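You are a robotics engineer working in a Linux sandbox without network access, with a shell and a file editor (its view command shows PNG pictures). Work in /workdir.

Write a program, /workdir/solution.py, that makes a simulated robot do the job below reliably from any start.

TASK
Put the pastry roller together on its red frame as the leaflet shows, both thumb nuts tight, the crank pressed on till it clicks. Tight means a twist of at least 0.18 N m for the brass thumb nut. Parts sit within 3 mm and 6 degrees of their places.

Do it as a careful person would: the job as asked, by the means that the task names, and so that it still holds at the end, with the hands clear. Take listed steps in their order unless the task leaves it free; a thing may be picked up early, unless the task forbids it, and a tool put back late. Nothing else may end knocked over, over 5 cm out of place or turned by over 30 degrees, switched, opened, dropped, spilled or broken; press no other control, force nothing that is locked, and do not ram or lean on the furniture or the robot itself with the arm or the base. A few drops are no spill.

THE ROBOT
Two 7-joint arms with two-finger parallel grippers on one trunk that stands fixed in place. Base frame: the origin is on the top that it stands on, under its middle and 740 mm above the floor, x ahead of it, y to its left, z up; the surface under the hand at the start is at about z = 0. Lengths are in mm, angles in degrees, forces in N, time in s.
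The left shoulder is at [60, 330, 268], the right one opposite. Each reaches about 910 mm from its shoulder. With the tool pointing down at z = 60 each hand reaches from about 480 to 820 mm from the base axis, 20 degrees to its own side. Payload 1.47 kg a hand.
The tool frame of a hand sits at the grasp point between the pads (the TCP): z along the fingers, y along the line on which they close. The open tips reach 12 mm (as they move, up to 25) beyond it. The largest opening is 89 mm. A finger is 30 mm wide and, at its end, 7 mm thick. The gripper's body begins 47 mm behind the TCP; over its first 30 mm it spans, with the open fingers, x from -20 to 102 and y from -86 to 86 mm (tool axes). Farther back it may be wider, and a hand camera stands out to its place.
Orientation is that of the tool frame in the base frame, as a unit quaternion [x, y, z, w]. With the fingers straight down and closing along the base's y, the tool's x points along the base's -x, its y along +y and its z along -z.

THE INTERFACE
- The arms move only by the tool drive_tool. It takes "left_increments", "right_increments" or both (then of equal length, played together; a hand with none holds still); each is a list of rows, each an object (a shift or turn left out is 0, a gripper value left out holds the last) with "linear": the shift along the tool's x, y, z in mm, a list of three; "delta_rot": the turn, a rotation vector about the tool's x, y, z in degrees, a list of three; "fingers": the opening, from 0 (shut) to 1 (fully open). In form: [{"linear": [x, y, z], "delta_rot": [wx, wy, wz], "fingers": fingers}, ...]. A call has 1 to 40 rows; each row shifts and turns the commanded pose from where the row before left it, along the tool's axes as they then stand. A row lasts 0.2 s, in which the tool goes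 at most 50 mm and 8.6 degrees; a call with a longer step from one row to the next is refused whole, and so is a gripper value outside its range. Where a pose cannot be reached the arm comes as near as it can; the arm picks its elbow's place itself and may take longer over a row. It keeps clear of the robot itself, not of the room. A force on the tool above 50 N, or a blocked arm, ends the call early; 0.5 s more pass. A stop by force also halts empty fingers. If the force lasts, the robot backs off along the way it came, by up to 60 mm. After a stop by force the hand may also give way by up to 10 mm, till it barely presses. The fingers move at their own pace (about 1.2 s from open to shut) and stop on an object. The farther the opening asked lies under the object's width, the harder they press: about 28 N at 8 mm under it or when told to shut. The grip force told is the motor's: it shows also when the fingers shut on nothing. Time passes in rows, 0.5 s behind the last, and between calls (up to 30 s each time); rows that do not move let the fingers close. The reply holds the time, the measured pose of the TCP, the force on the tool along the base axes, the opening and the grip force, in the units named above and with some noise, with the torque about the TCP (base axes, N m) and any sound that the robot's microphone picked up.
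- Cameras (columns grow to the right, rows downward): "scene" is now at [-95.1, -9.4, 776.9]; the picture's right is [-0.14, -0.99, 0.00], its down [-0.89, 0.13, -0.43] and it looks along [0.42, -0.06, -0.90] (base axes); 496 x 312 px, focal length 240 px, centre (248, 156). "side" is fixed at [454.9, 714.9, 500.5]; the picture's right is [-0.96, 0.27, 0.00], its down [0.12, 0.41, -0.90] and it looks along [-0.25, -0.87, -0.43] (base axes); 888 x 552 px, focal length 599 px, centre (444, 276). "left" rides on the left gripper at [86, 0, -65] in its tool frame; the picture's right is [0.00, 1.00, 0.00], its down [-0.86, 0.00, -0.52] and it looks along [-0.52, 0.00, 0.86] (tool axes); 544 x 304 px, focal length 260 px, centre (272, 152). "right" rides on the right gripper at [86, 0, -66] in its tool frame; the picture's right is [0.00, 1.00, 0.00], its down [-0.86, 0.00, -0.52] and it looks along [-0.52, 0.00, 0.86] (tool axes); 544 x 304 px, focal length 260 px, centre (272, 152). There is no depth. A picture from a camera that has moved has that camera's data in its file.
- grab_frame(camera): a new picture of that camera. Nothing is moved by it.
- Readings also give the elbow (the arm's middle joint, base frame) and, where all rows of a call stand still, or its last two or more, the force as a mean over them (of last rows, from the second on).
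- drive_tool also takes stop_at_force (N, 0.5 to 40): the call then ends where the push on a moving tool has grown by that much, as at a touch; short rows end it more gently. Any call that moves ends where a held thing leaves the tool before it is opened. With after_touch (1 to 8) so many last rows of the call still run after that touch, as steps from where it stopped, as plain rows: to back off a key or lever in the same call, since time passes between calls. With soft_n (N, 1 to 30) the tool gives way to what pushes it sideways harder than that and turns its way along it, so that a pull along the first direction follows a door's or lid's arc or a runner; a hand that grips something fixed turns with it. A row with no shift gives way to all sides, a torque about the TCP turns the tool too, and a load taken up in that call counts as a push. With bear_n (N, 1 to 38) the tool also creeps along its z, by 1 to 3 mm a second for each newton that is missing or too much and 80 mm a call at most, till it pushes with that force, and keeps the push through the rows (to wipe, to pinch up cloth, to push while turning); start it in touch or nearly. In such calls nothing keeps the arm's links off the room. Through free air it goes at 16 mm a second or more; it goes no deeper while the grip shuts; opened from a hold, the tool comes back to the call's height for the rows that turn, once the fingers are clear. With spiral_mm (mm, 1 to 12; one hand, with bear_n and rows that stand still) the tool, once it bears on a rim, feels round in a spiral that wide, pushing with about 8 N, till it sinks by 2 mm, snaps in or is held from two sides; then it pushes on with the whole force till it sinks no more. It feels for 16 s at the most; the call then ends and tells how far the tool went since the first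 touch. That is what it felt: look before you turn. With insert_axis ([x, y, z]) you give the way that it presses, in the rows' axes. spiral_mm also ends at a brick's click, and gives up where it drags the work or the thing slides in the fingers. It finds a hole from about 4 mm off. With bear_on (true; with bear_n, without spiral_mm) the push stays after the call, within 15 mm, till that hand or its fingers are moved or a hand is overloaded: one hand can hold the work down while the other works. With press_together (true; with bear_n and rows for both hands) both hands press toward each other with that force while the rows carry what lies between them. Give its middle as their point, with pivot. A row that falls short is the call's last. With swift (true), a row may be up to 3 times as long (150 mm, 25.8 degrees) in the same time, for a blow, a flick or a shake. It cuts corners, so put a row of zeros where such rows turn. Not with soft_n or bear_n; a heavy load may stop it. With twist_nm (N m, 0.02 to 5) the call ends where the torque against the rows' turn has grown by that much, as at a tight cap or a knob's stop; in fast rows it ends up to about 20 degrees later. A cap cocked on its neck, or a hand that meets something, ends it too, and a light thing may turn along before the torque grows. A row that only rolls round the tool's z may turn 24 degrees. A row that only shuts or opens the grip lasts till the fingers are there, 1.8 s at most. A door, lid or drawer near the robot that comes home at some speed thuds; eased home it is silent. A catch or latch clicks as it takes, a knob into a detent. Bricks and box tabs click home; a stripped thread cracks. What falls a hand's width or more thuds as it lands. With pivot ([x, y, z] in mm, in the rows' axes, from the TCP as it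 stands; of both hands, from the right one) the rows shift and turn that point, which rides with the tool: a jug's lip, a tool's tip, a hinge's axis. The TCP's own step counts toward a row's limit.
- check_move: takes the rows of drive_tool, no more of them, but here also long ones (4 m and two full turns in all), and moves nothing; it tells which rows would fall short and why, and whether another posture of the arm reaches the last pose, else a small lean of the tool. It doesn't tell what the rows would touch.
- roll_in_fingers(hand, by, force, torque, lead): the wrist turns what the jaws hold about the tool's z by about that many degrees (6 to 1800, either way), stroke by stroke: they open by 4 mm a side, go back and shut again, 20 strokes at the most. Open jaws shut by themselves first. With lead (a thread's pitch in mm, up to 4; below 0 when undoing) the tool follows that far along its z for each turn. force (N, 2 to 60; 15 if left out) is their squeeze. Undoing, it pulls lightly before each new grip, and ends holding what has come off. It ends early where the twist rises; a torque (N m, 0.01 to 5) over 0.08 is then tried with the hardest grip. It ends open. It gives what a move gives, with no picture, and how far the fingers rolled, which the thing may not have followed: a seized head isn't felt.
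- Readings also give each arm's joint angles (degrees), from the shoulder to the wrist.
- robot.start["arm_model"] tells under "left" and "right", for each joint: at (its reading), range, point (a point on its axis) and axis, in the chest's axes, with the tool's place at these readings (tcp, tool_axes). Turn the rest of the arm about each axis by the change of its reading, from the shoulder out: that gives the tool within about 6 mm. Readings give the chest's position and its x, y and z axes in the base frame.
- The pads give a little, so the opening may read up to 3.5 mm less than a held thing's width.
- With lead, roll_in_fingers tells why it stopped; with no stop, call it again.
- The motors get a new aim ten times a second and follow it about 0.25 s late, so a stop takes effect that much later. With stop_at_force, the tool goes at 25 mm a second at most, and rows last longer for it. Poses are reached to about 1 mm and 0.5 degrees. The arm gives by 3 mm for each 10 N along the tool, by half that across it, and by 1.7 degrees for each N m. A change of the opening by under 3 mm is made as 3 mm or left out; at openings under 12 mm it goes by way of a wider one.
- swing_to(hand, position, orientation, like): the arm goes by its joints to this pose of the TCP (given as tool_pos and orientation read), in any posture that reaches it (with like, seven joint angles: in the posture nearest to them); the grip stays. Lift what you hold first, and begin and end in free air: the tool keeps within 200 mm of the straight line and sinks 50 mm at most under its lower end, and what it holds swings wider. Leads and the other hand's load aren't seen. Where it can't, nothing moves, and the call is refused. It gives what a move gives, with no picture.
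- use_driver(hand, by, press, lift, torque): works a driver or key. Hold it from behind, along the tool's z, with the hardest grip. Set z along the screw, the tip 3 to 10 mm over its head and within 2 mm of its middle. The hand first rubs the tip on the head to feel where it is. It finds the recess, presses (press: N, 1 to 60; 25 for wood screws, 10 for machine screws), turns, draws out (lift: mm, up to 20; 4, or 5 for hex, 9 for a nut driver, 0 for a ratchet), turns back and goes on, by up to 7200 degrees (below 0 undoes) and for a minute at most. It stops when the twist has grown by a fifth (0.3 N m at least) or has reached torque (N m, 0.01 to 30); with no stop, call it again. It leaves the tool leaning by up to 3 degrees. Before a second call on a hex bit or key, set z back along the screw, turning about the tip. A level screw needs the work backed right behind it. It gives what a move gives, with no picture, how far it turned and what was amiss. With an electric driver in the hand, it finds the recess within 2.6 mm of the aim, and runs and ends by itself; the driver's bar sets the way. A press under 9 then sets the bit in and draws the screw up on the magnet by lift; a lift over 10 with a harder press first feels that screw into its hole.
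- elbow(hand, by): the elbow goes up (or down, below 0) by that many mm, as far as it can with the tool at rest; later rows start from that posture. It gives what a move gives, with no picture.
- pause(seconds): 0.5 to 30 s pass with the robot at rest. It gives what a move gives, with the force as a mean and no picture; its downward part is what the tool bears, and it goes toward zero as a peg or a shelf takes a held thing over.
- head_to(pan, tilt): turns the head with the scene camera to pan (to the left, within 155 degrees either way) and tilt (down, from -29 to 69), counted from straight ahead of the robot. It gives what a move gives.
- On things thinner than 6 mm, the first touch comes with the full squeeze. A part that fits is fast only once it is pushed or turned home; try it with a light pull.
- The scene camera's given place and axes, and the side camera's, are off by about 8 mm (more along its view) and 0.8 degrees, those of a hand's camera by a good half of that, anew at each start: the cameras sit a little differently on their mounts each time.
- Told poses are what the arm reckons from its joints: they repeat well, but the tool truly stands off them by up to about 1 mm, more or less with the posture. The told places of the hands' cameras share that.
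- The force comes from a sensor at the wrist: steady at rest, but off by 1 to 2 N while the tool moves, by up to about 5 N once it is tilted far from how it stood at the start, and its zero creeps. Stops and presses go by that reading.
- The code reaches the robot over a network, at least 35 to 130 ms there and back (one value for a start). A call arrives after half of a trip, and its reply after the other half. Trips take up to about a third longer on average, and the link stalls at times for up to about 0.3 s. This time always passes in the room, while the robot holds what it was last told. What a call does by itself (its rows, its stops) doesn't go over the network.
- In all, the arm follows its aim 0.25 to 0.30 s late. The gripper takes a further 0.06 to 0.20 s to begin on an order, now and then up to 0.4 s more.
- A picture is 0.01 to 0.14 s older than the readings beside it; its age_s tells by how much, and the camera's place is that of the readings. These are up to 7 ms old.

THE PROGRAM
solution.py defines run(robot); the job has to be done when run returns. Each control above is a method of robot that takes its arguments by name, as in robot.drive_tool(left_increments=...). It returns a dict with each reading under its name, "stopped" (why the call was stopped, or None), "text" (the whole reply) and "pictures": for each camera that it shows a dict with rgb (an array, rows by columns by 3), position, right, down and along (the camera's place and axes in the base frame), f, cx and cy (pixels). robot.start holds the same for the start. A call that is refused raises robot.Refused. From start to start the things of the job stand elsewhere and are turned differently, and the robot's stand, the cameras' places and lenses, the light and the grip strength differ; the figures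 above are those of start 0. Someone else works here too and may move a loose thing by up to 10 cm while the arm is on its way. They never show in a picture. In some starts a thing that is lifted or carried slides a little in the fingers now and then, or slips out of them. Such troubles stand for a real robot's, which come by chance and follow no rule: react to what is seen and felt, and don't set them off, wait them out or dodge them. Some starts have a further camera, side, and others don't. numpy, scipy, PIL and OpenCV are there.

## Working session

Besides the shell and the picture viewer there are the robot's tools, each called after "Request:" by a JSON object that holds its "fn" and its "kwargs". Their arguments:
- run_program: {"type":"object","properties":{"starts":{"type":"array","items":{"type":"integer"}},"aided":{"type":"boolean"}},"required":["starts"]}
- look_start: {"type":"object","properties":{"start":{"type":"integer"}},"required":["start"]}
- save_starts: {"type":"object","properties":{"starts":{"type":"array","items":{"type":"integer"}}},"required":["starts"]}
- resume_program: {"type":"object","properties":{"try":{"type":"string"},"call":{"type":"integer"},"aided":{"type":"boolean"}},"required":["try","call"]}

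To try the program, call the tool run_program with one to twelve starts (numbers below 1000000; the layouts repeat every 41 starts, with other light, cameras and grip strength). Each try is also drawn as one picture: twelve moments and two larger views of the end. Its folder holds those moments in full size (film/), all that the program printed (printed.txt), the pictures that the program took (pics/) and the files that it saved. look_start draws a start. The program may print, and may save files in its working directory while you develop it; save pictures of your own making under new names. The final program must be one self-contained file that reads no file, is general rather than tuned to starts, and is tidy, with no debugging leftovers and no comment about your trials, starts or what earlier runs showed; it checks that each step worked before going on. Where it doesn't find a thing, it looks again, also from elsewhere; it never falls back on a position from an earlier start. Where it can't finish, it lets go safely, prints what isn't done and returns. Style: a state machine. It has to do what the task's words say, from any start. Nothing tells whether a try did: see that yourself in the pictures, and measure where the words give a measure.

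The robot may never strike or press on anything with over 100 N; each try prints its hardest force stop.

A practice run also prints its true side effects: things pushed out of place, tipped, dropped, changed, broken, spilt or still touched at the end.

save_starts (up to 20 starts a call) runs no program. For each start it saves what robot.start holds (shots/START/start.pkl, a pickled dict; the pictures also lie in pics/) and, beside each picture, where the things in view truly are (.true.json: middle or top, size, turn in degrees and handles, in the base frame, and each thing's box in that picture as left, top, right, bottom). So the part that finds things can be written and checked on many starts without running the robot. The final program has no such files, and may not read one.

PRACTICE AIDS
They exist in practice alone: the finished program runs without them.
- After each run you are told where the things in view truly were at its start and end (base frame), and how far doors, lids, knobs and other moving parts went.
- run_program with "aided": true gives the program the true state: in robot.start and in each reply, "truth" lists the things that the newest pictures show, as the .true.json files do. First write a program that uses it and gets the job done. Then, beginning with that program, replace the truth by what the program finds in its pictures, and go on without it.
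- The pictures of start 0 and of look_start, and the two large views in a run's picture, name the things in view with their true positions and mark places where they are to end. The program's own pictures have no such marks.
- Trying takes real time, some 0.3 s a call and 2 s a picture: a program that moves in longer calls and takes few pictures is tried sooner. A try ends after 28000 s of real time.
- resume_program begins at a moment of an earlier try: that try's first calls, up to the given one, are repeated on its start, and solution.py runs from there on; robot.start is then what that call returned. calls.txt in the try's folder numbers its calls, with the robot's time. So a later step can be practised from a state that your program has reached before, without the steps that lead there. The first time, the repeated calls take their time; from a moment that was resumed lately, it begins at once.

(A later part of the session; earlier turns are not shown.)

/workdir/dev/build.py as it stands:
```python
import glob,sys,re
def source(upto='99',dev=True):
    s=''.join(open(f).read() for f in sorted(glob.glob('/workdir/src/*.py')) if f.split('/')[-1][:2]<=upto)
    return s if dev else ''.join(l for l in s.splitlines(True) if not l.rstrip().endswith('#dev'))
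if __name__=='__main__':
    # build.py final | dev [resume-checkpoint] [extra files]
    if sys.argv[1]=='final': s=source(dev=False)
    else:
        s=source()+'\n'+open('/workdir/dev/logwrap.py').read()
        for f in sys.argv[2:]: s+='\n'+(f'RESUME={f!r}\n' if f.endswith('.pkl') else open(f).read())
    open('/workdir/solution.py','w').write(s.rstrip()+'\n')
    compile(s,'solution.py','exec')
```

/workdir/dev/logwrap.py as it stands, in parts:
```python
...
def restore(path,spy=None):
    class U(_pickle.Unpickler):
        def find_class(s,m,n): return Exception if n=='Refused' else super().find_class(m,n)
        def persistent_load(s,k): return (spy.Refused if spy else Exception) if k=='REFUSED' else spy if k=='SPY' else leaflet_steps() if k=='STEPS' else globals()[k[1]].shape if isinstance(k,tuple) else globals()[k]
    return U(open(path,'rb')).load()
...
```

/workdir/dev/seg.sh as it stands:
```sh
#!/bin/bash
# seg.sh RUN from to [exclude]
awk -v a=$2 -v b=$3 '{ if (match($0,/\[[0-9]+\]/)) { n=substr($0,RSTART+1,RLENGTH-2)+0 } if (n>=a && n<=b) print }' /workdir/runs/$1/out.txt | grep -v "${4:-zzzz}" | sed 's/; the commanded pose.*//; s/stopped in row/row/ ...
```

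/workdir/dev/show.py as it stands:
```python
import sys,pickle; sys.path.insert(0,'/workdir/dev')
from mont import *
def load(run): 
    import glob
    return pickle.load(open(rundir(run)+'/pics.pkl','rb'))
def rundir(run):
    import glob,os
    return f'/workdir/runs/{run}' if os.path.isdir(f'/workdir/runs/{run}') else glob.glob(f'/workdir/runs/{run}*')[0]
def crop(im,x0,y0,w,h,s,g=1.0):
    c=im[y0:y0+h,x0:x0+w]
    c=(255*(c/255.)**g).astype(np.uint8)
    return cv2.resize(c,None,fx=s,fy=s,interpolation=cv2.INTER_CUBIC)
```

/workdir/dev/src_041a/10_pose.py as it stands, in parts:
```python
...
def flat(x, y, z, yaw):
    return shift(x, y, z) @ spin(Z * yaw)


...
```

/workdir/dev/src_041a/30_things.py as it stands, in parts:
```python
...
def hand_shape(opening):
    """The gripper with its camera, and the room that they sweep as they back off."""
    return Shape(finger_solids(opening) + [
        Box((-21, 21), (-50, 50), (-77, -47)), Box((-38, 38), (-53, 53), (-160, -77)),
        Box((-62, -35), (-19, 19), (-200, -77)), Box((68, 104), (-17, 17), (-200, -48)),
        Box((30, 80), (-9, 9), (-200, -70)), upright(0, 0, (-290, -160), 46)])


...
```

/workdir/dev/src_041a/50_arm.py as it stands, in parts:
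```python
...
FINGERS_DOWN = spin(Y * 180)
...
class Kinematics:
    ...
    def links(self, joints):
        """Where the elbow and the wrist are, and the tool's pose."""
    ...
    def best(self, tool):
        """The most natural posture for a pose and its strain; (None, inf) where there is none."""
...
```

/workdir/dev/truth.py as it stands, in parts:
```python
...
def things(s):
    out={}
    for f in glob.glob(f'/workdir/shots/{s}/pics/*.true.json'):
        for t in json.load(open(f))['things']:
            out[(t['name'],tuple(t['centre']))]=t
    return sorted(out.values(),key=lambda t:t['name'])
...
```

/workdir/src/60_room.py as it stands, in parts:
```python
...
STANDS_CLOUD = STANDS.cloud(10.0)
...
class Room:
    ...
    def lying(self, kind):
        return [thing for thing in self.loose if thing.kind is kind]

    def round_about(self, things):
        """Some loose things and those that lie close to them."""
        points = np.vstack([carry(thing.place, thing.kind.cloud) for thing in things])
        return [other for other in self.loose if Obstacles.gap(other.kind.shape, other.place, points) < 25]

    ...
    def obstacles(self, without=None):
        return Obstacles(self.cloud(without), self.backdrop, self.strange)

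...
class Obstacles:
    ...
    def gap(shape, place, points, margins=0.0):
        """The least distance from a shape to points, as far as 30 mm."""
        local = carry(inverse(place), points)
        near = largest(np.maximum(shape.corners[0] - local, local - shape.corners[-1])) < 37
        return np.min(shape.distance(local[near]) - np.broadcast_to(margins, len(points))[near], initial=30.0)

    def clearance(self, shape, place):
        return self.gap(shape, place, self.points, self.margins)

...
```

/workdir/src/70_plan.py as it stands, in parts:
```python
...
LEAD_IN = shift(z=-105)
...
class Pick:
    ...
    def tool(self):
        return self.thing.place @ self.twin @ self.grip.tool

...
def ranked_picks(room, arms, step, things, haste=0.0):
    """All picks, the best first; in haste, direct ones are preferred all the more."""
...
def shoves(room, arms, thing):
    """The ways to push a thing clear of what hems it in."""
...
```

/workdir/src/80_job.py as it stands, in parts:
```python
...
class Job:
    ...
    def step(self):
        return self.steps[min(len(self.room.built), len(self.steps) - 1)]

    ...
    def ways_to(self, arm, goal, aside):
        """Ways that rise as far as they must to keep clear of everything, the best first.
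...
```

```bash
cd /workdir; sed -i "s#glob.glob('/workdir/src/\*.py')#glob.glob(os.environ.get('SRC','/workdir/src')+'/*.py')#; s/^import glob,sys,re/import glob,sys,re,os/" dev/build.py; export OMP_NUM_THREADS=1 OPENBLAS_NUM_THREADS=1; (SRC=/workdir/dev/src_041a timeout 570 python3 dev/sim.py 'range(40)' 0 > /tmp/sim_old.txt 2>&1 &  timeout 570 python3 dev/sim.py 'range(40)' 0 > /tmp/sim_new.txt 2>&1; wait); paste -d'\n' <(sed 's/^/old /' /tmp/sim_old.txt) <(sed 's/^/new /' /tmp/sim_new.txt) | cut -c1-200; grep -o " S[lr]" /tmp/sim_old.txt | wc -l;  grep -o " S[lr]" /tmp/sim_new.txt | wc -l
```

```text
old 0 [290. -60.] 34s  | bea Sr15 Dr1 | thu Sr16 Dr1 | chu Sr17 aside[28. 10.] Dr2
new 0 [290. -60.] 41s  | bea Sr19 Dl1 | thu Sr17 Dl2 | chu Sr17 aside[28. 10.] Dr2
old 1 [340. -10.] 16s  | spa Sl13 Dl2 | bea Sl13 Dl1 | bea Sl13 aside[-8. -6.] Dr0 | chu Sr16 Dr1
new 1 [340. -10.] 19s  | spa Sl13 Dl2 | bea Sl13 Dl1 | bea Sl14 aside[-8. -6.] Dl2 | chu Sr16 Dr1
old 2 [ 341. -261.] 13s  | bea Sr12 Dl0 | bea Sr14 Dr1 | thu Sr14 aside[20.  0.] Dr1
new 2 [ 341. -261.] 15s  | bea Sr12 Dr2 | bea Sr14 Dr1 | thu Sr16 aside[20.  0.] Dr1
old 3 [ 340. -360.] 9s  | spa Sr14 aside[40.  0.] Dr2 | spa Sr14 Dr1
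new 3 [ 340. -360.] 12s  | spa Sr14 Dr1 | spa Sr17 aside[40.  0.] Dr2
old 4 [340. -60.] 15s  | bri Sl13 aside[30.  0.] Dr1
new 4 [340. -60.] 21s  | bri Sl17 aside[30.  0.] Dl2
old 5 [ 339. -110.] 16s  | thu Sr13 Dr0 | chu Sr20 Dr0
new 5 [ 339. -110.] 18s  | thu Sr13 Dr0 | chu Sr28 Dr0
old 6 [340. -60.] 12s  | spa Sr16 Dr1 | bea Sr13 Dr0 | thu Sl13 Dl2
new 6 [340. -60.] 14s  | spa Sr16 Dr1 | bea Sr13 Dl2 | thu Sl13 Dl2
old 7 [340. -60.] 18s  | spa Sr13 Dr0 | bea Sl12 Dl0 | bea Sl13 Dl1 | thu Sr12 Dr1
new 7 [340. -60.] 19s  | spa Sr13 Dr0 | bea Sl13 Dl3 | bea Sl13 Dl1 | thu Sr12 Dr1
old 8 [341. -10.] 14s  | bea Sl12 Dl0 | bea Sl12 Dr0 | thu Sl13 Dl2 | chu Sr17 aside[10. 17.] Dr1
new 8 [341. -10.] 18s  | bea Sl12 Dl2 | bea Sr13 Dr1 | thu Sl13 Dl2 | chu Sr17 aside[10. 17.] Dr1
old 9 [340. -60.] 13s  | spa Sr12 Dl0 | bea Sr12 Dr1 | thu Sl13 aside[10.  0.] Dl2 | chu Sr15 aside[20.  0.] Dr1
new 9 [340. -60.] 16s  | spa Sr12 Dl0 | bea Sr12 Dr1 | thu Sl13 aside[10.  0.] Dl2 | chu Sr15 aside[20.  0.] Dl0
old 10 [ 290. -111.] 17s  | bea Sl13 Dl1 | bea Sr19 Dl1 | thu Sr13 Dr0 | chu Sr15 Dr0 | cra Sr12 Dr1
new 10 [ 290. -111.] 23s  | bea Sl13 Dl1 | bea Sr23 Dl3 | thu Sr13 Dr0 | chu Sr16 Dr2 | cra Sr12 Dr1
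old 11 [ 340. -260.] 8s  | spa Sr13 Dr1 | bea Sr13 Dr1 | bea Sr13 Dr2
new 11 [ 340. -260.] 11s  | spa Sr13 Dr1 | bea Sr13 Dr2 | bea Sr14 Dr3
old 12 [340. -60.] 9s  | bea Sl12 Dl0 | bea Sr14 Dr0 | chu Dl7 aside[10.  0.]
new 12 [340. -60.] 12s  | bea Sl12 Dl2 | bea Sr15 Dr2 | chu Dl8 aside[10.  0.]
old 13 [290. -60.] 13s  | spa Sr15 Dl1 | chu Sr17 aside[40.  0.] Dr2
new 13 [290. -60.] 17s  | spa Sr15 Dr3 | chu Sr17 aside[40.  0.] Dr2
old 14 [290. -10.] 10s  | bea Sl13 Dl2 | bea Sl13 Dr2 | cra Sr13 Dr2
new 14 [290. -10.] 15s  | bea Sl13 Dl2 | bea Sl14 Dr2 | cra Sr13 Dr2
old 15 [340. -60.] 11s  | thu Sl14 aside[40.  0.] Dl2
new 15 [340. -60.] 15s  | thu Sl17 aside[40.  0.] Dl2
old 16 [341. -60.] 10s  | spa Sl14 Dr0 | bea Sl13 aside[ -2. -10.] Dl1 | chu Sr17 aside[20.  0.] Dr0
new 16 [341. -60.] 14s  | spa Sl14 Dl2 | bea Sl15 aside[ -2. -10.] Dl1 | chu Sr17 aside[20.  0.] Dr0
old 17 [340. -60.] 9s  | bea Sl12 Dl1 | chu Dr3 aside[ 3. 20.] | cra Sr13 Dr2
new 17 [340. -60.] 12s  | bea Sl12 Dl2 | chu Dr3 aside[ 3. 20.] | cra Sr13 Dr2
old 18 [340. -60.] 12s  | bea Sl13 Dl1 | thu Sl14 Dl2 | chu Sr18 aside[ 7. 39.] Dr1
new 18 [340. -60.] 15s  | bea Sl13 Dl2 | thu Sl15 Dl2 | chu Sr22 aside[ 7. 39.] Dr5
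old 19 [ 340. -160.] 12s  | spa Sr19 Dl0 | bea Sl13 Dr0 | chu Sr16 Dr0
new 19 [ 340. -160.] 14s  | spa Sr19 Dr2 | bea Sl14 Dl2 | chu Sr17 Dr2
old 20 [290. -59.] 9s  | spa Sl13 Dl2 | bea Sl13 Dl2 | chu Sr15 Dr0
new 20 [290. -59.] 11s  | spa Sl14 Dl2 | bea Sr15 Dl2 | chu Sr15 Dr0
old 21 [340. -60.] 11s  | spa Sl14 Dl2 | chu Sr16 aside[47. 17.] Dr0
new 21 [340. -60.] 12s  | spa Sl15 Dl2 | chu Sr19 aside[10. 17.] Dr1
old 22 [ 341. -260.] 11s  | bea Sr13 Dr0 | bea Sr14 Dr1
new 22 [ 341. -260.] 11s  | bea Sr13 Dr0 | bea Sr15 Dr1
old 23 [290. -60.] 10s  | spa Sl14 aside[20.  0.] Dl1
new 23 [290. -60.] 12s  | spa Sl14 aside[20.  0.] Dl1
old 24 [290. -10.] 12s  | bea Sr13 Dr0 | bea Sl13 Dl2 | bea Sl13 Dl3
new 24 [290. -10.] 16s  | bea Sr13 Dr0 | bea Sl13 Dl2 | bea Sl13 Dl3
old 25 [290. -11.] 11s  | thu Sl13 Dl2
new 25 [290. -11.] 14s  | thu Sl14 Dl2
old 26 [ 340. -260.] 23s  | bea Sr13 aside[15. 26.] Dr1 | bea Sl14 Dl0 | bea Sr23 Dr1 | thu Sr15 Dr0 | chu Sr15 Dr3
new 26 [ 340. -260.] 24s  | bea Sl14 Dr6 | bea Sr14 aside[15. 26.] Dr1 | bea Sr41 Dr1 | thu Sr15 Dr0 | chu Sr15 Dr3
old 27 [ 340. -260.] 25s  | spa shove spa[ -0. -45.]c23 Sr16 Dr2 | bea Sr19 Dl0 | bea Sr21 Dr0 | bri Sr19 Dr0 | chu Sr14 Dr3
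new 27 [ 340. -260.] 25s  | spa shove spa[ -0. -45.]c25 Sr16 Dr2 | bea Sr20 Dr1 | bea Sr21 Dr0 | bri Sr19 Dr0 | chu Sr14 Dr3
old 28 [ 340. -160.] 8s  | chu Dr5 aside[ 5. -9.]
new 28 [ 340. -160.] 10s  | chu Dr5 aside[ 5. -9.]
old 29 [ 340. -260.] 13s  | bea Sr15 Dr1 | thu Sr15 Dr1
new 29 [ 340. -260.] 14s  | bea Sr15 Dr1 | thu Sr16 Dr1
old 30 [290. -10.] 13s  | bea Sl13 aside[10.  0.] Dl1 | bea Sr16 Dr2 | chu Sr15 aside[10. 17.] Dr0
new 30 [290. -10.] 13s  | bea Sl13 aside[10.  0.] Dl1 | bea Sr23 Dr2 | chu Sr16 aside[10. 17.] Dr1
old 31 [290. -10.] 10s  | bea Sl13 Dl2 | thu Sl14 aside[-15. -13.] Dl2 | cra Sr13 Dr2
new 31 [290. -10.] 13s  | bea Sl13 Dl2 | thu Sl14 aside[-15. -13.] Dl2 | cra Sr13 Dr2
old 32 [340. -60.] 8s  | bea Sl12 Dl1
new 32 [340. -60.] 10s  | bea Sl12 Dl1
old 33 [340. -61.] 8s  | bea Sl15 Dl1 | chu Dr4 aside[10.  0.]
new 33 [340. -61.] 10s  | bea Sl15 Dl1 | chu Dr4 aside[10.  0.]
old 34 [290. -60.] 11s  | spa Sl14 Dl3 | spa Sl14 aside[ -5. -30.] Dl1 | bea Sl13 Dl0
new 34 [290. -60.] 13s  | spa Sl14 Dl3 | spa Sl17 aside[-38. -32.] Dl3 | bea Sl17 Dr3
old 35 [ 340. -110.] 9s  | chu Sr16 aside[20.  0.] Dr2
new 35 [ 340. -110.] 11s  | chu Sr16 aside[20.  0.] Dr2
old 36 [ 290. -110.] 16s  | bea Sr15 aside[-2. 10.] Dl0 | thu Sr12 Dr0 | chu Sr17 Dr0

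old 37 [ 340. -260.] 6s  | bea Sr13 Dr0

old 38 [ 340. -260.] 8s  | bea Sr14 Dr0 | bea Sr19 Dr0 | chu Sr15 Dr3

old 39 [ 340. -110.] 5s 

100
93
```

```bash
cd /workdir; grep -n "== choose\|try \|^[a-z]" runs/040_start67/out.txt | cut -c1-170 | sed -n 1,90p
```

```text
57:[46] t=58 == choose (lower left bearing block)
58:  [46] try lower left bearing block True right 0.02 [352.75 -16.2   15.  ] [ 0.  0. -1.] 32 
82:[75] t=126 == choose (lower right bearing block)
83:  [75] try lower right bearing block False right 13.28 [ 164.02 -249.7    15.  ] [-0.17 -0.59 -0.79] 73.5 
98:[97] t=161 == choose (lower right bearing block)
99:  [97] try lower right bearing block True right 0.65 [340. -70.  15.] [-0.  0. -1.] 32 
126:[127] t=203 == choose (wooden roller)
127:  [127] try wooden roller True right 1.73 [ 392.85 -403.35   17.65] [-0.1   0.27 -0.96] 54 
156:[163] t=261 == choose (left spacer)
157:  [163] try left spacer True right 0.01 [455.81 -56.1    4.5 ] [ 0. -0. -1.] 32 
183:[191] t=303 == choose (right spacer)
184:  [191] try right spacer True right 1.18 [214.76 -73.38   4.5 ] [ 0.  0. -1.] 32 
209:[218] t=341 == choose (upper left bearing block)
210:  [218] try upper left bearing block False left 13.84 [114.74 -40.92  15.  ] [-0.48  0.15 -0.87] 73.5 
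228:upper left bearing block: the left arm: a pose is out of reach
231:[244] t=380 == choose (upper left bearing block)
232:  [244] try upper left bearing block True left 1.14 [140. -50.  15.] [-0.  0. -1.] 32 
256:[273] t=417 == choose (upper right bearing block)
257:  [273] try upper right bearing block False right 23.15 [ 227.35 -319.3    15.  ] [ 0.53 -0.68 -0.5 ] 33.5 
261:  [277] try upper right bearing block False right 23.39 [ 227.35 -319.3    15.  ] [-0.03  0.54 -0.84] 0 [-11.65 -43.47   0.  ]
265:[284] t=456 == choose (upper right bearing block)
273:[293] t=472 == choose (upper right bearing block)
274:  [293] try upper right bearing block False right 22.96 [ 227.05 -319.1    15.  ] [ 0.53 -0.69 -0.5 ] 33.5 
280:upper right bearing block: the right arm: a pose is out of reach
283:[300] t=489 == choose (upper right bearing block)
284:  [300] try upper right bearing block False right 23.27 [ 227.19 -320.07   15.  ] [ 0.53 -0.68 -0.5 ] 33.5 
286:  [300] try upper right bearing block False right 24.5 [ 227.19 -320.07   15.  ] [ 0.03 -0.54 -0.84] 0 [-11.65 -43.47   0.  ]
288:  [300] try upper right bearing block False right 24.98 [ 227.19 -320.07   15.  ] [-0.3   0.45 -0.84] 0 [-31.82  31.82   0.  ]
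290:  [300] try upper right bearing block False right 25.21 [ 227.19 -320.07   15.  ] [-0.03  0.54 -0.84] 0 [-31.82  31.82   0.  ]
292:  [300] try upper right bearing block False right 25.68 [ 227.19 -320.07   15.  ] [-0.03  0.54 -0.84] 0 [-31.82  31.82   0.  ]
294:  [300] try upper right bearing block False right 27.37 [ 227.19 -320.07   15.  ] [-0.03  0.54 -0.84] 0 [-31.82  31.82   0.  ]
296:  [300] try upper right bearing block False right 23.27 [ 227.19 -320.07   15.  ] [ 0.53 -0.68 -0.5 ] 33.5 
298:  [300] try upper right bearing block False left 70.18 [ 227.19 -320.07   15.  ] [-0. -0. -1.] 73.5 
304:  [305] try upper right bearing block False left 70.63 [ 227.19 -320.07   15.  ] [-0. -0. -1.] 73.5 
309:  [308] try upper right bearing block False left 75.52 [ 227.19 -320.07   15.  ] [ 0.31 -0.4  -0.87] 33.5 
317:  [314] try upper right bearing block False left 75.52 [ 227.19 -320.07   15.  ] [ 0.31 -0.4  -0.87] 33.5 
325:  [320] try upper right bearing block False left 79.52 [ 227.19 -320.07   15.  ] [ 0.43 -0.56 -0.71] 33.5 
333:  [326] try upper right bearing block False left 92.8 [ 227.19 -320.07   15.  ] [ 0.16 -0.2  -0.97] 33.5 
341:  [332] try upper right bearing block False left 93.32 [ 227.19 -320.07   15.  ] [ 0.16 -0.2  -0.97] 33.5 
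349:  [338] try upper right bearing block False left 243.57 [ 227.19 -320.07   15.  ] [ 0.2   0.16 -0.97] 73.5 
351:upper right bearing block: no hand can get at it
353:[338] t=523 == choose (upper right bearing block)
360:[346] t=540 == choose (upper right bearing block)
361:  [346] try upper right bearing block False right 23.13 [ 226.71 -318.76   15.  ] [ 0.53 -0.68 -0.5 ] 33.5 
368:upper right bearing block: the right arm: a pose is out of reach
370:[355] t=559 == choose (upper right bearing block)
371:  [355] try upper right bearing block False right 23.28 [ 226.98 -319.88   15.  ] [ 0.53 -0.68 -0.5 ] 33.5 
373:  [355] try upper right bearing block False right 23.36 [ 226.98 -319.88   15.  ] [-0.03  0.54 -0.84] 0 [-11.65 -43.47   0.  ]
375:  [355] try upper right bearing block False right 24.3 [ 226.98 -319.88   15.  ] [ 0.03 -0.54 -0.84] 0 [-11.65 -43.47   0.  ]
377:  [355] try upper right bearing block False right 24.99 [ 226.98 -319.88   15.  ] [-0.3   0.45 -0.84] 0 [-31.82  31.82   0.  ]
379:  [355] try upper right bearing block False right 25.24 [ 226.98 -319.88   15.  ] [-0.03  0.54 -0.84] 0 [-31.82  31.82   0.  ]
381:  [355] try upper right bearing block False right 25.67 [ 226.98 -319.88   15.  ] [-0.03  0.54 -0.84] 0 [-31.82  31.82   0.  ]
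383:  [355] try upper right bearing block False right 27.41 [ 226.98 -319.88   15.  ] [-0.03  0.54 -0.84] 0 [-31.82  31.82   0.  ]
385:  [355] try upper right bearing block False right 23.28 [ 226.98 -319.88   15.  ] [ 0.53 -0.68 -0.5 ] 33.5 
387:  [355] try upper right bearing block False left 70.6 [ 226.98 -319.88   15.  ] [-0. -0. -1.] 73.5 
393:  [360] try upper right bearing block False left 70.87 [ 226.98 -319.88   15.  ] [-0. -0. -1.] 73.5 
398:  [363] try upper right bearing block False left 75.99 [ 226.98 -319.88   15.  ] [ 0.31 -0.4  -0.87] 33.5 
406:  [369] try upper right bearing block False left 75.99 [ 226.98 -319.88   15.  ] [ 0.31 -0.4  -0.87] 33.5 
414:  [375] try upper right bearing block False left 79.99 [ 226.98 -319.88   15.  ] [ 0.43 -0.56 -0.71] 33.5 
422:  [381] try upper right bearing block False left 93.31 [ 226.98 -319.88   15.  ] [ 0.16 -0.2  -0.97] 33.5 
430:  [387] try upper right bearing block False left 93.82 [ 226.98 -319.88   15.  ] [ 0.16 -0.2  -0.97] 33.5 
438:  [393] try upper right bearing block False left 219.74 [ 226.98 -319.88   15.  ] [ 0.2   0.16 -0.97] 64.5 
440:upper right bearing block: no hand can get at it
442:[393] t=595 == choose (upper right bearing block)
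451:  [401] try upper right bearing block False right 13.56 [ 225.91 -321.77   10.  ] [-0.3   0.46 -0.84] 0 [ 57.5  -99.59   0.  ]
456:[408] t=646 == choose (upper right bearing block)
464:  [416] try upper right bearing block False right 18.36 [ 220. -310.   10.] [ 0.07 -0.54 -0.84] 0 [  0. 175.   0.]
472:  [422] try upper right bearing block False right 19.62 [ 220. -310.   10.] [-0.07  0.54 -0.84] 0 [11.65 43.47  0.  ]
480:  [428] try upper right bearing block False right 20.29 [ 220. -310.   10.] [ 0.07 -0.54 -0.84] 0 [-47.88 178.7    0.  ]
488:  [434] try upper right bearing block False right 22.36 [ 220. -310.   10.] [-0.07  0.54 -0.84] 0 [  -0. -145.    0.]
496:  [440] try upper right bearing block False right 22.46 [ 220. -310.   10.] [ 0.07 -0.54 -0.84] 0 [-97.5  168.87   0.  ]
504:  [446] try upper right bearing block False right 24.51 [ 220. -310.   10.] [-0.07  0.54 -0.84] 0 [-11.65 -43.47   0.  ]
512:  [452] try upper right bearing block False right 25.53 [ 220. -310.   10.] [ 0.07 -0.54 -0.84] 0 [-11.65 -43.47   0.  ]
516:[459] t=698 == choose (upper right bearing block)
526:[468] t=710 == choose (upper right bearing block)
527:  [468] try upper right bearing block False right 18.17 [ 220.11 -344.57   15.  ] [ 0.07  0.61 -0.79] 64.5 
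543:[491] t=746 == choose (upper right bearing block)
544:  [491] try upper right bearing block True right 1.32 [200. -90.  15.] [ 0. -0. -1.] 32 
568:[521] t=787 == choose (white roller)
569:  [521] try white roller True right 0.58 [ 307.17 -495.29   17.65] [-0.  0. -1.] 54 
598:[555] t=830 == choose (bridge)
599:  [555] try bridge True right 0.05 [577.13  29.16  12.  ] [ 0.  0. -1.] 39.2 
623:[585] t=873 == choose (left thumb nut)
624:  [585] try left thumb nut True right 0.01 [ 445.48 -166.72    8.65] [-0. -0. -1.] 43.6 
664:[618] t=1076 == choose (right thumb nut)
665:  [618] try right thumb nut False right 15.61 [ 412.84 -223.22    8.65] [-0.25 -0.05 -0.97] 43.81 
680:[639] t=1111 == choose (right thumb nut)
681:  [639] try right thumb nut True right 0.01 [400.   -70.     8.65] [-0.  0. -1.] 43.6 
717:[671] t=1309 == choose (chute)
718:  [671] try chute False right 15.35 [ 120.19 -472.88    9.  ] [-0.04  0.26 -0.97] 21.5 
```

```bash
cd /workdir; dev/seg.sh 040_start67 273 300 "sighting" 260; dev/seg.sh 040_start67 401 412 "sighting" 260;  dev/seg.sh 040_start67 452 462 "sighting" 260
```

```text
 [273] on frame -1.43 [-0.28 0.16 -1.43 -0.53 -0.01 -0.42] [0.85 0.9 0.65 0.97 0.8 ]
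[273] t=417 == choose (upper right bearing block)
 [273] try upper right bearing block False right 23.15 [ 227.35 -319.3 15. ] [ 0.53 -0.68 -0.5 ] 33.5 
 [276] check: right hand would fall short: row 20 (row 20: the arm would meet the robot's body; short by 93.0 mm and 0.0 degrees; no clear posture reaches the last pose from here; it does with the tool turned by [-
 [277] check: right hand would fall short: row 21 (row 21: the arm would meet the robot's body; short by 92.0 mm and 0.0 degrees; no clear posture reaches the last pose from here; it does with the tool turned by [-
 [277] travel right [ 166.85 -241.21 85.89] None
 [277] try upper right bearing block False right 23.39 [ 227.35 -319.3 15. ] [-0.03 0.54 -0.84] 0 [-11.65 -43.47 0. ]
 [278] travel right [ 243.2 -347.2 127.88] 327
[280] t=446 == shove (upper right bearing block)
 [282] TEXT right hand out of reach, approached as far as the arm can: row 3 (row 3: the arm would meet the robot's body; short by 4.0 mm and 0.0 degrees)
[284] t=456 == choose (upper right bearing block)
[284] t=456 == find (upper right bearing block)
 [285] travel right [ 237.23 -341.04 216. ] 130
 [289] travel right [ 221.53 -356.74 216. ] 216
 [292] TEXT right hand out of reach, approached as far as the arm can: row 1
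 [293] review chute [ 120.39 -472.85 9. ] [-0.18 -0.04 -0.06 0. 0. -0.19] [0.85 0.48]
 [293] review white roller [ 308.05 -495.09 17.65] [-0.63 -0.19 0.05 -0. -0. -0.45] [0.8 0.26]
[293] t=472 == choose (upper right bearing block)
 [293] try upper right bearing block False right 22.96 [ 227.05 -319.1 15. ] [ 0.53 -0.69 -0.5 ] 33.5 
 [294] travel right [ 167.02 -240.65 85.89] 340
 [296] TEXT right hand out of reach, approached as far as the arm can: row 1
[296] t=484 == approach (upper right bearing block)
 [297] confirm bearing block [ 227.25 -320.16 14.6 ] [ 0.13 -0.97 -0.2 -0. -0. 0.31] [0.81 0.81 0.87 0.53 1. 0.98 1. ]
 [298] TEXT right hand out of reach, approached as far as the arm can: row 1 (row 1: the arm would meet the robot's body; short by 5.0 mm and 0.0 degrees)
upper right bearing block: the right arm: a pose is out of reach
[298] t=485 == recover (upper right bearing block)
 [300] TEXT right hand out of reach, approached as far as the arm can: row 1
[300] t=489 == choose (upper right bearing block)
 [300] try upper right bearing block False right 23.27 [ 227.19 -320.07 15. ] [ 0.53 -0.68 -0.5 ] 33.5 
 [300] travel right [ 166.73 -241.94 85.89] None
 [300] try upper right bearing block False right 24.5 [ 227.19 -320.07 15. ] [ 0.03 -0.54 -0.84] 0 [-11.65 -43.47 0. ]
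 [300] travel right [ 231.33 -218.74 118.88] None
 [300] try upper right bearing block False right 24.98 [ 227.19 -320.07 15. ] [-0.3 0.45 -0.84] 0 [-31.82 31.82 0. ]
 [300] travel right [ 294.27 -407.27 127.88] None
 [300] try upper right bearing block False right 25.21 [ 227.19 -320.07 15. ] [-0.03 0.54 -0.84] 0 [-31.82 31.82 0. ]
 [300] travel right [ 265.27 -424.43 127.88] None
 [300] try upper right bearing block False right 25.68 [ 227.19 -320.07 15. ] [-0.03 0.54 -0.84] 0 [-31.82 31.82 0. ]
 [300] travel right [ 259.61 -418.77 127.88] None
 [300] try upper right bearing block False right 27.37 [ 227.19 -320.07 15. ] [-0.03 0.54 -0.84] 0 [-31.82 31.82 0. ]
 [300] travel right [ 265.27 -424.43 127.88] None
 [300] try upper right bearing block False right 23.27 [ 227.19 -320.07 15. ] [ 0.53 -0.68 -0.5 ] 33.5 
 [300] travel right [ 166.73 -241.94 85.89] None
 [300] try upper right bearing block False left 70.18 [ 227.19 -320.07 15. ] [-0. -0. -1.] 73.5 
 [300] travel right [ 300. -700. 330.] None
 [401] review chute [ 119.35 -472.93 9. ] [-0.18 0.03 -0.37 0. -0. 0.06] [0.71 1. ]
 [401] stray dark [ 225.91 -321.77 10. ] 31
 [401] try upper right bearing block False right 13.56 [ 225.91 -321.77 10. ] [-0.3 0.46 -0.84] 0 [ 57.5 -99.59 0. ]
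 [402] travel right [ 244.13 -346.42 127.88] 216
 [406] TEXT right hand out of reach, approached as far as the arm can: row 1
[406] t=640 == shove (upper right bearing block)
 [407] TEXT row 21 (right hand): touch
[408] t=646 == choose (upper right bearing block)
[408] t=646 == find (upper right bearing block)
 [409] travel right [ 270.36 -371.56 216. ] 130
 [452] check: right hand would fall short: row 17 (row 17: the arm would meet the robot's body; short by 39.0 mm and 0.0 degrees; no clear posture reaches the last pose from here; it does with the tool turned by [-
 [452] travel right [ 236.98 -349.09 118.88] None
 [452] try upper right bearing block False right 25.53 [ 220. -310. 10.] [ 0.07 -0.54 -0.84] 0 [-11.65 -43.47 0. ]
 [453] travel right [ 216.48 -220.68 118.88] 216
[455] t=688 == shove (upper right bearing block)
 [457] TEXT right hand out of reach, approached as far as the arm can: row 9 (row 9: the arm would meet the robot's body; short by 3.0 mm and 0.0 degrees)
[459] t=698 == choose (upper right bearing block)
[459] t=698 == find (upper right bearing block)
 [460] travel right [ 229.88 -331.73 216. ] 130
```

```bash
cd /workdir; cat > /tmp/t67.py <<'EOF'
exec(open('/workdir/dev/lab.py').read())
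class S: n=0; last={'clock':0}
SPY=S()
job=restore('/workdir/runs/040_start67/cp/0300_choose.pkl'); job.used_spots=[]
room=job.room; things=room.lying(job.step.kind); ob=room.obstacles(things[0])
print(job.arm.aim[:3,3], ob.clearance(hand_shape(45),job.arm.aim))
goal=flat(300, -700, 330, 122) @ FINGERS_DOWN
for aside in (0,70,140): print([w[0][:3,3].round() for w in job.ways_to(job.arm,goal,aside)][:4])
def info(p):
    h=hand_shape(round(p.opening)); j=p.arm.kinematics.best(p.tool)[0]; w=p.arm.kinematics.links(j)[1]
    return p.arm.hand,round(p.cost,1),p.tool[:3,2].round(2),p.tool[:3,0].round(2),round(p.opening),'gap',round(ob.gap(h,p.tool,STANDS_CLOUD)),round(ob.gap(h,p.tool@LEAD_IN,STANDS_CLOUD)),'wrist',w.round(),getattr(p,'way',np.zeros(1)).round(),j.round()
for p in list(ranked_picks(room,job.both,job.step,things))[:8]: print(*info(p))
for p in sorted((s for t in room.round_about(things) for s in shoves(room,job.both,t)),key=lambda s:s.cost)[:12]: print(*info(p))
EOF
python3 /tmp/t67.py 2>&1 | sed 's/np.float64//g'
```

```text
[ 149.7 -219.2  101.9] -24.56178774740893
[array([ 150., -219.,  130.]), array([ 150., -219.,  130.]), array([ 150., -219.,  180.]), array([ 150., -219.,  180.])]
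[array([ 161., -288.,  130.]), array([ 161., -288.,  130.]), array([ 161., -288.,  340.]), array([ 161., -288.,  340.])]
[]
right 40.8 [ 0.53 -0.68 -0.5 ] [ 0.31 -0.4   0.87] 33 gap 22 0 wrist [ 104. -182.  222.] [0.] [157.  10. -81. 176. -46.  54. 170.]
left 70.2 [-0. -0. -1.] [-0.79 -0.61  0.  ] 73 gap 30 30 wrist [ 209. -246.  274.] [0.] [ 75.  54.   1.  70.  -1.  56. -66.]
left 70.6 [-0. -0. -1.] [ 0.79  0.61 -0.  ] 73 gap 30 30 wrist [ 209. -246.  274.] [0.] [ 75.  54.   1.  70.  -1.  56. 114.]
left 92.1 [ 0.31 -0.4  -0.87] [-0.53  0.68 -0.5 ] 33 gap 28 21 wrist [ 191. -157.  237.] [0.] [  72.   41.    3.  101.  -53.   17. -110.]
left 92.1 [ 0.31 -0.4  -0.87] [ 0.53 -0.68  0.5 ] 33 gap 28 21 wrist [ 191. -157.  237.] [0.] [ 72.  41.   3. 101. -53.  17.  70.]
left 93.6 [ 0.38 -0.49 -0.79] [-0.48  0.62 -0.62] 33 gap 25 21 wrist [ 196. -156.  232.] [0.] [ 75.  41.  -0. 101. -80.  13. -82.]
left 93.6 [ 0.38 -0.49 -0.79] [ 0.48 -0.62  0.62] 33 gap 25 21 wrist [ 196. -156.  232.] [0.] [ 75.  41.  -0. 101. -80.  13.  98.]
left 96.5 [ 0.43 -0.56 -0.71] [ 0.43 -0.56  0.71] 33 gap 25 21 wrist [ 185. -157.  232.] [0.] [  69.   41.    8.  101. -106.   21.  120.]
right 24.5 [ 0.03 -0.54 -0.84] [-0.96  0.21 -0.17] 0 gap 30 30 wrist [ 201. -202.  276.] [-12. -43.   0.] [ 42. -12.  -0. 170. -34.  49. -94.]
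right 25.0 [-0.3   0.45 -0.84] [-0.73 -0.68 -0.11] 0 gap 30 30 wrist [ 286. -432.  287.] [-32.  32.   0.] [-29.  -4.   5. 159.  21.  56.  94.]
right 25.2 [-0.03  0.54 -0.84] [ 0.7  -0.59 -0.41] 0 gap 30 30 wrist [ 236. -445.  285.] [-32.  32.   0.] [-41. -10.   8. 166.  36.  52. -18.]
right 25.3 [-0.03  0.54 -0.84] [-0.96  0.21  0.17] 0 gap 28 30 wrist [ 206. -372.  283.] [-12. -43.   0.] [-27. -23.  12. 177.  49.  50. 138.]
right 25.4 [ 0.03 -0.54 -0.84] [-0.96  0.21 -0.17] 0 gap 30 30 wrist [ 199. -201.  285.] [-12. -43.   0.] [ 41. -14.   2. 170. -32.  51. -96.]
right 25.7 [-0.03  0.54 -0.84] [-0.71 -0.6  -0.36] 0 gap 30 30 wrist [ 228. -440.  284.] [-32.  32.   0.] [-30. -12.  -3. 168.  34.  50.  74.]
right 25.7 [-0.03  0.54 -0.84] [-0.71 -0.6  -0.36] 0 gap 30 30 wrist [ 230. -439.  276.] [-32.  32.   0.] [-31.  -9.  -2. 168.  36.  48.  72.]
right 27.4 [-0.03  0.54 -0.84] [-0.7   0.59  0.41] 0 gap 30 30 wrist [ 238. -444.  285.] [-32.  32.   0.] [-54. -11.  22. 166.  38.  53. 160.]
```

```bash
cd /workdir; python3 dev/build.py dev; rm -rf dev/src_041a; cp -r src dev/src_041; df -h /workdir | tail -1; du -sh runs
```

```text
/dev/vda        252G   15G   68G  18% /
13G	runs
```

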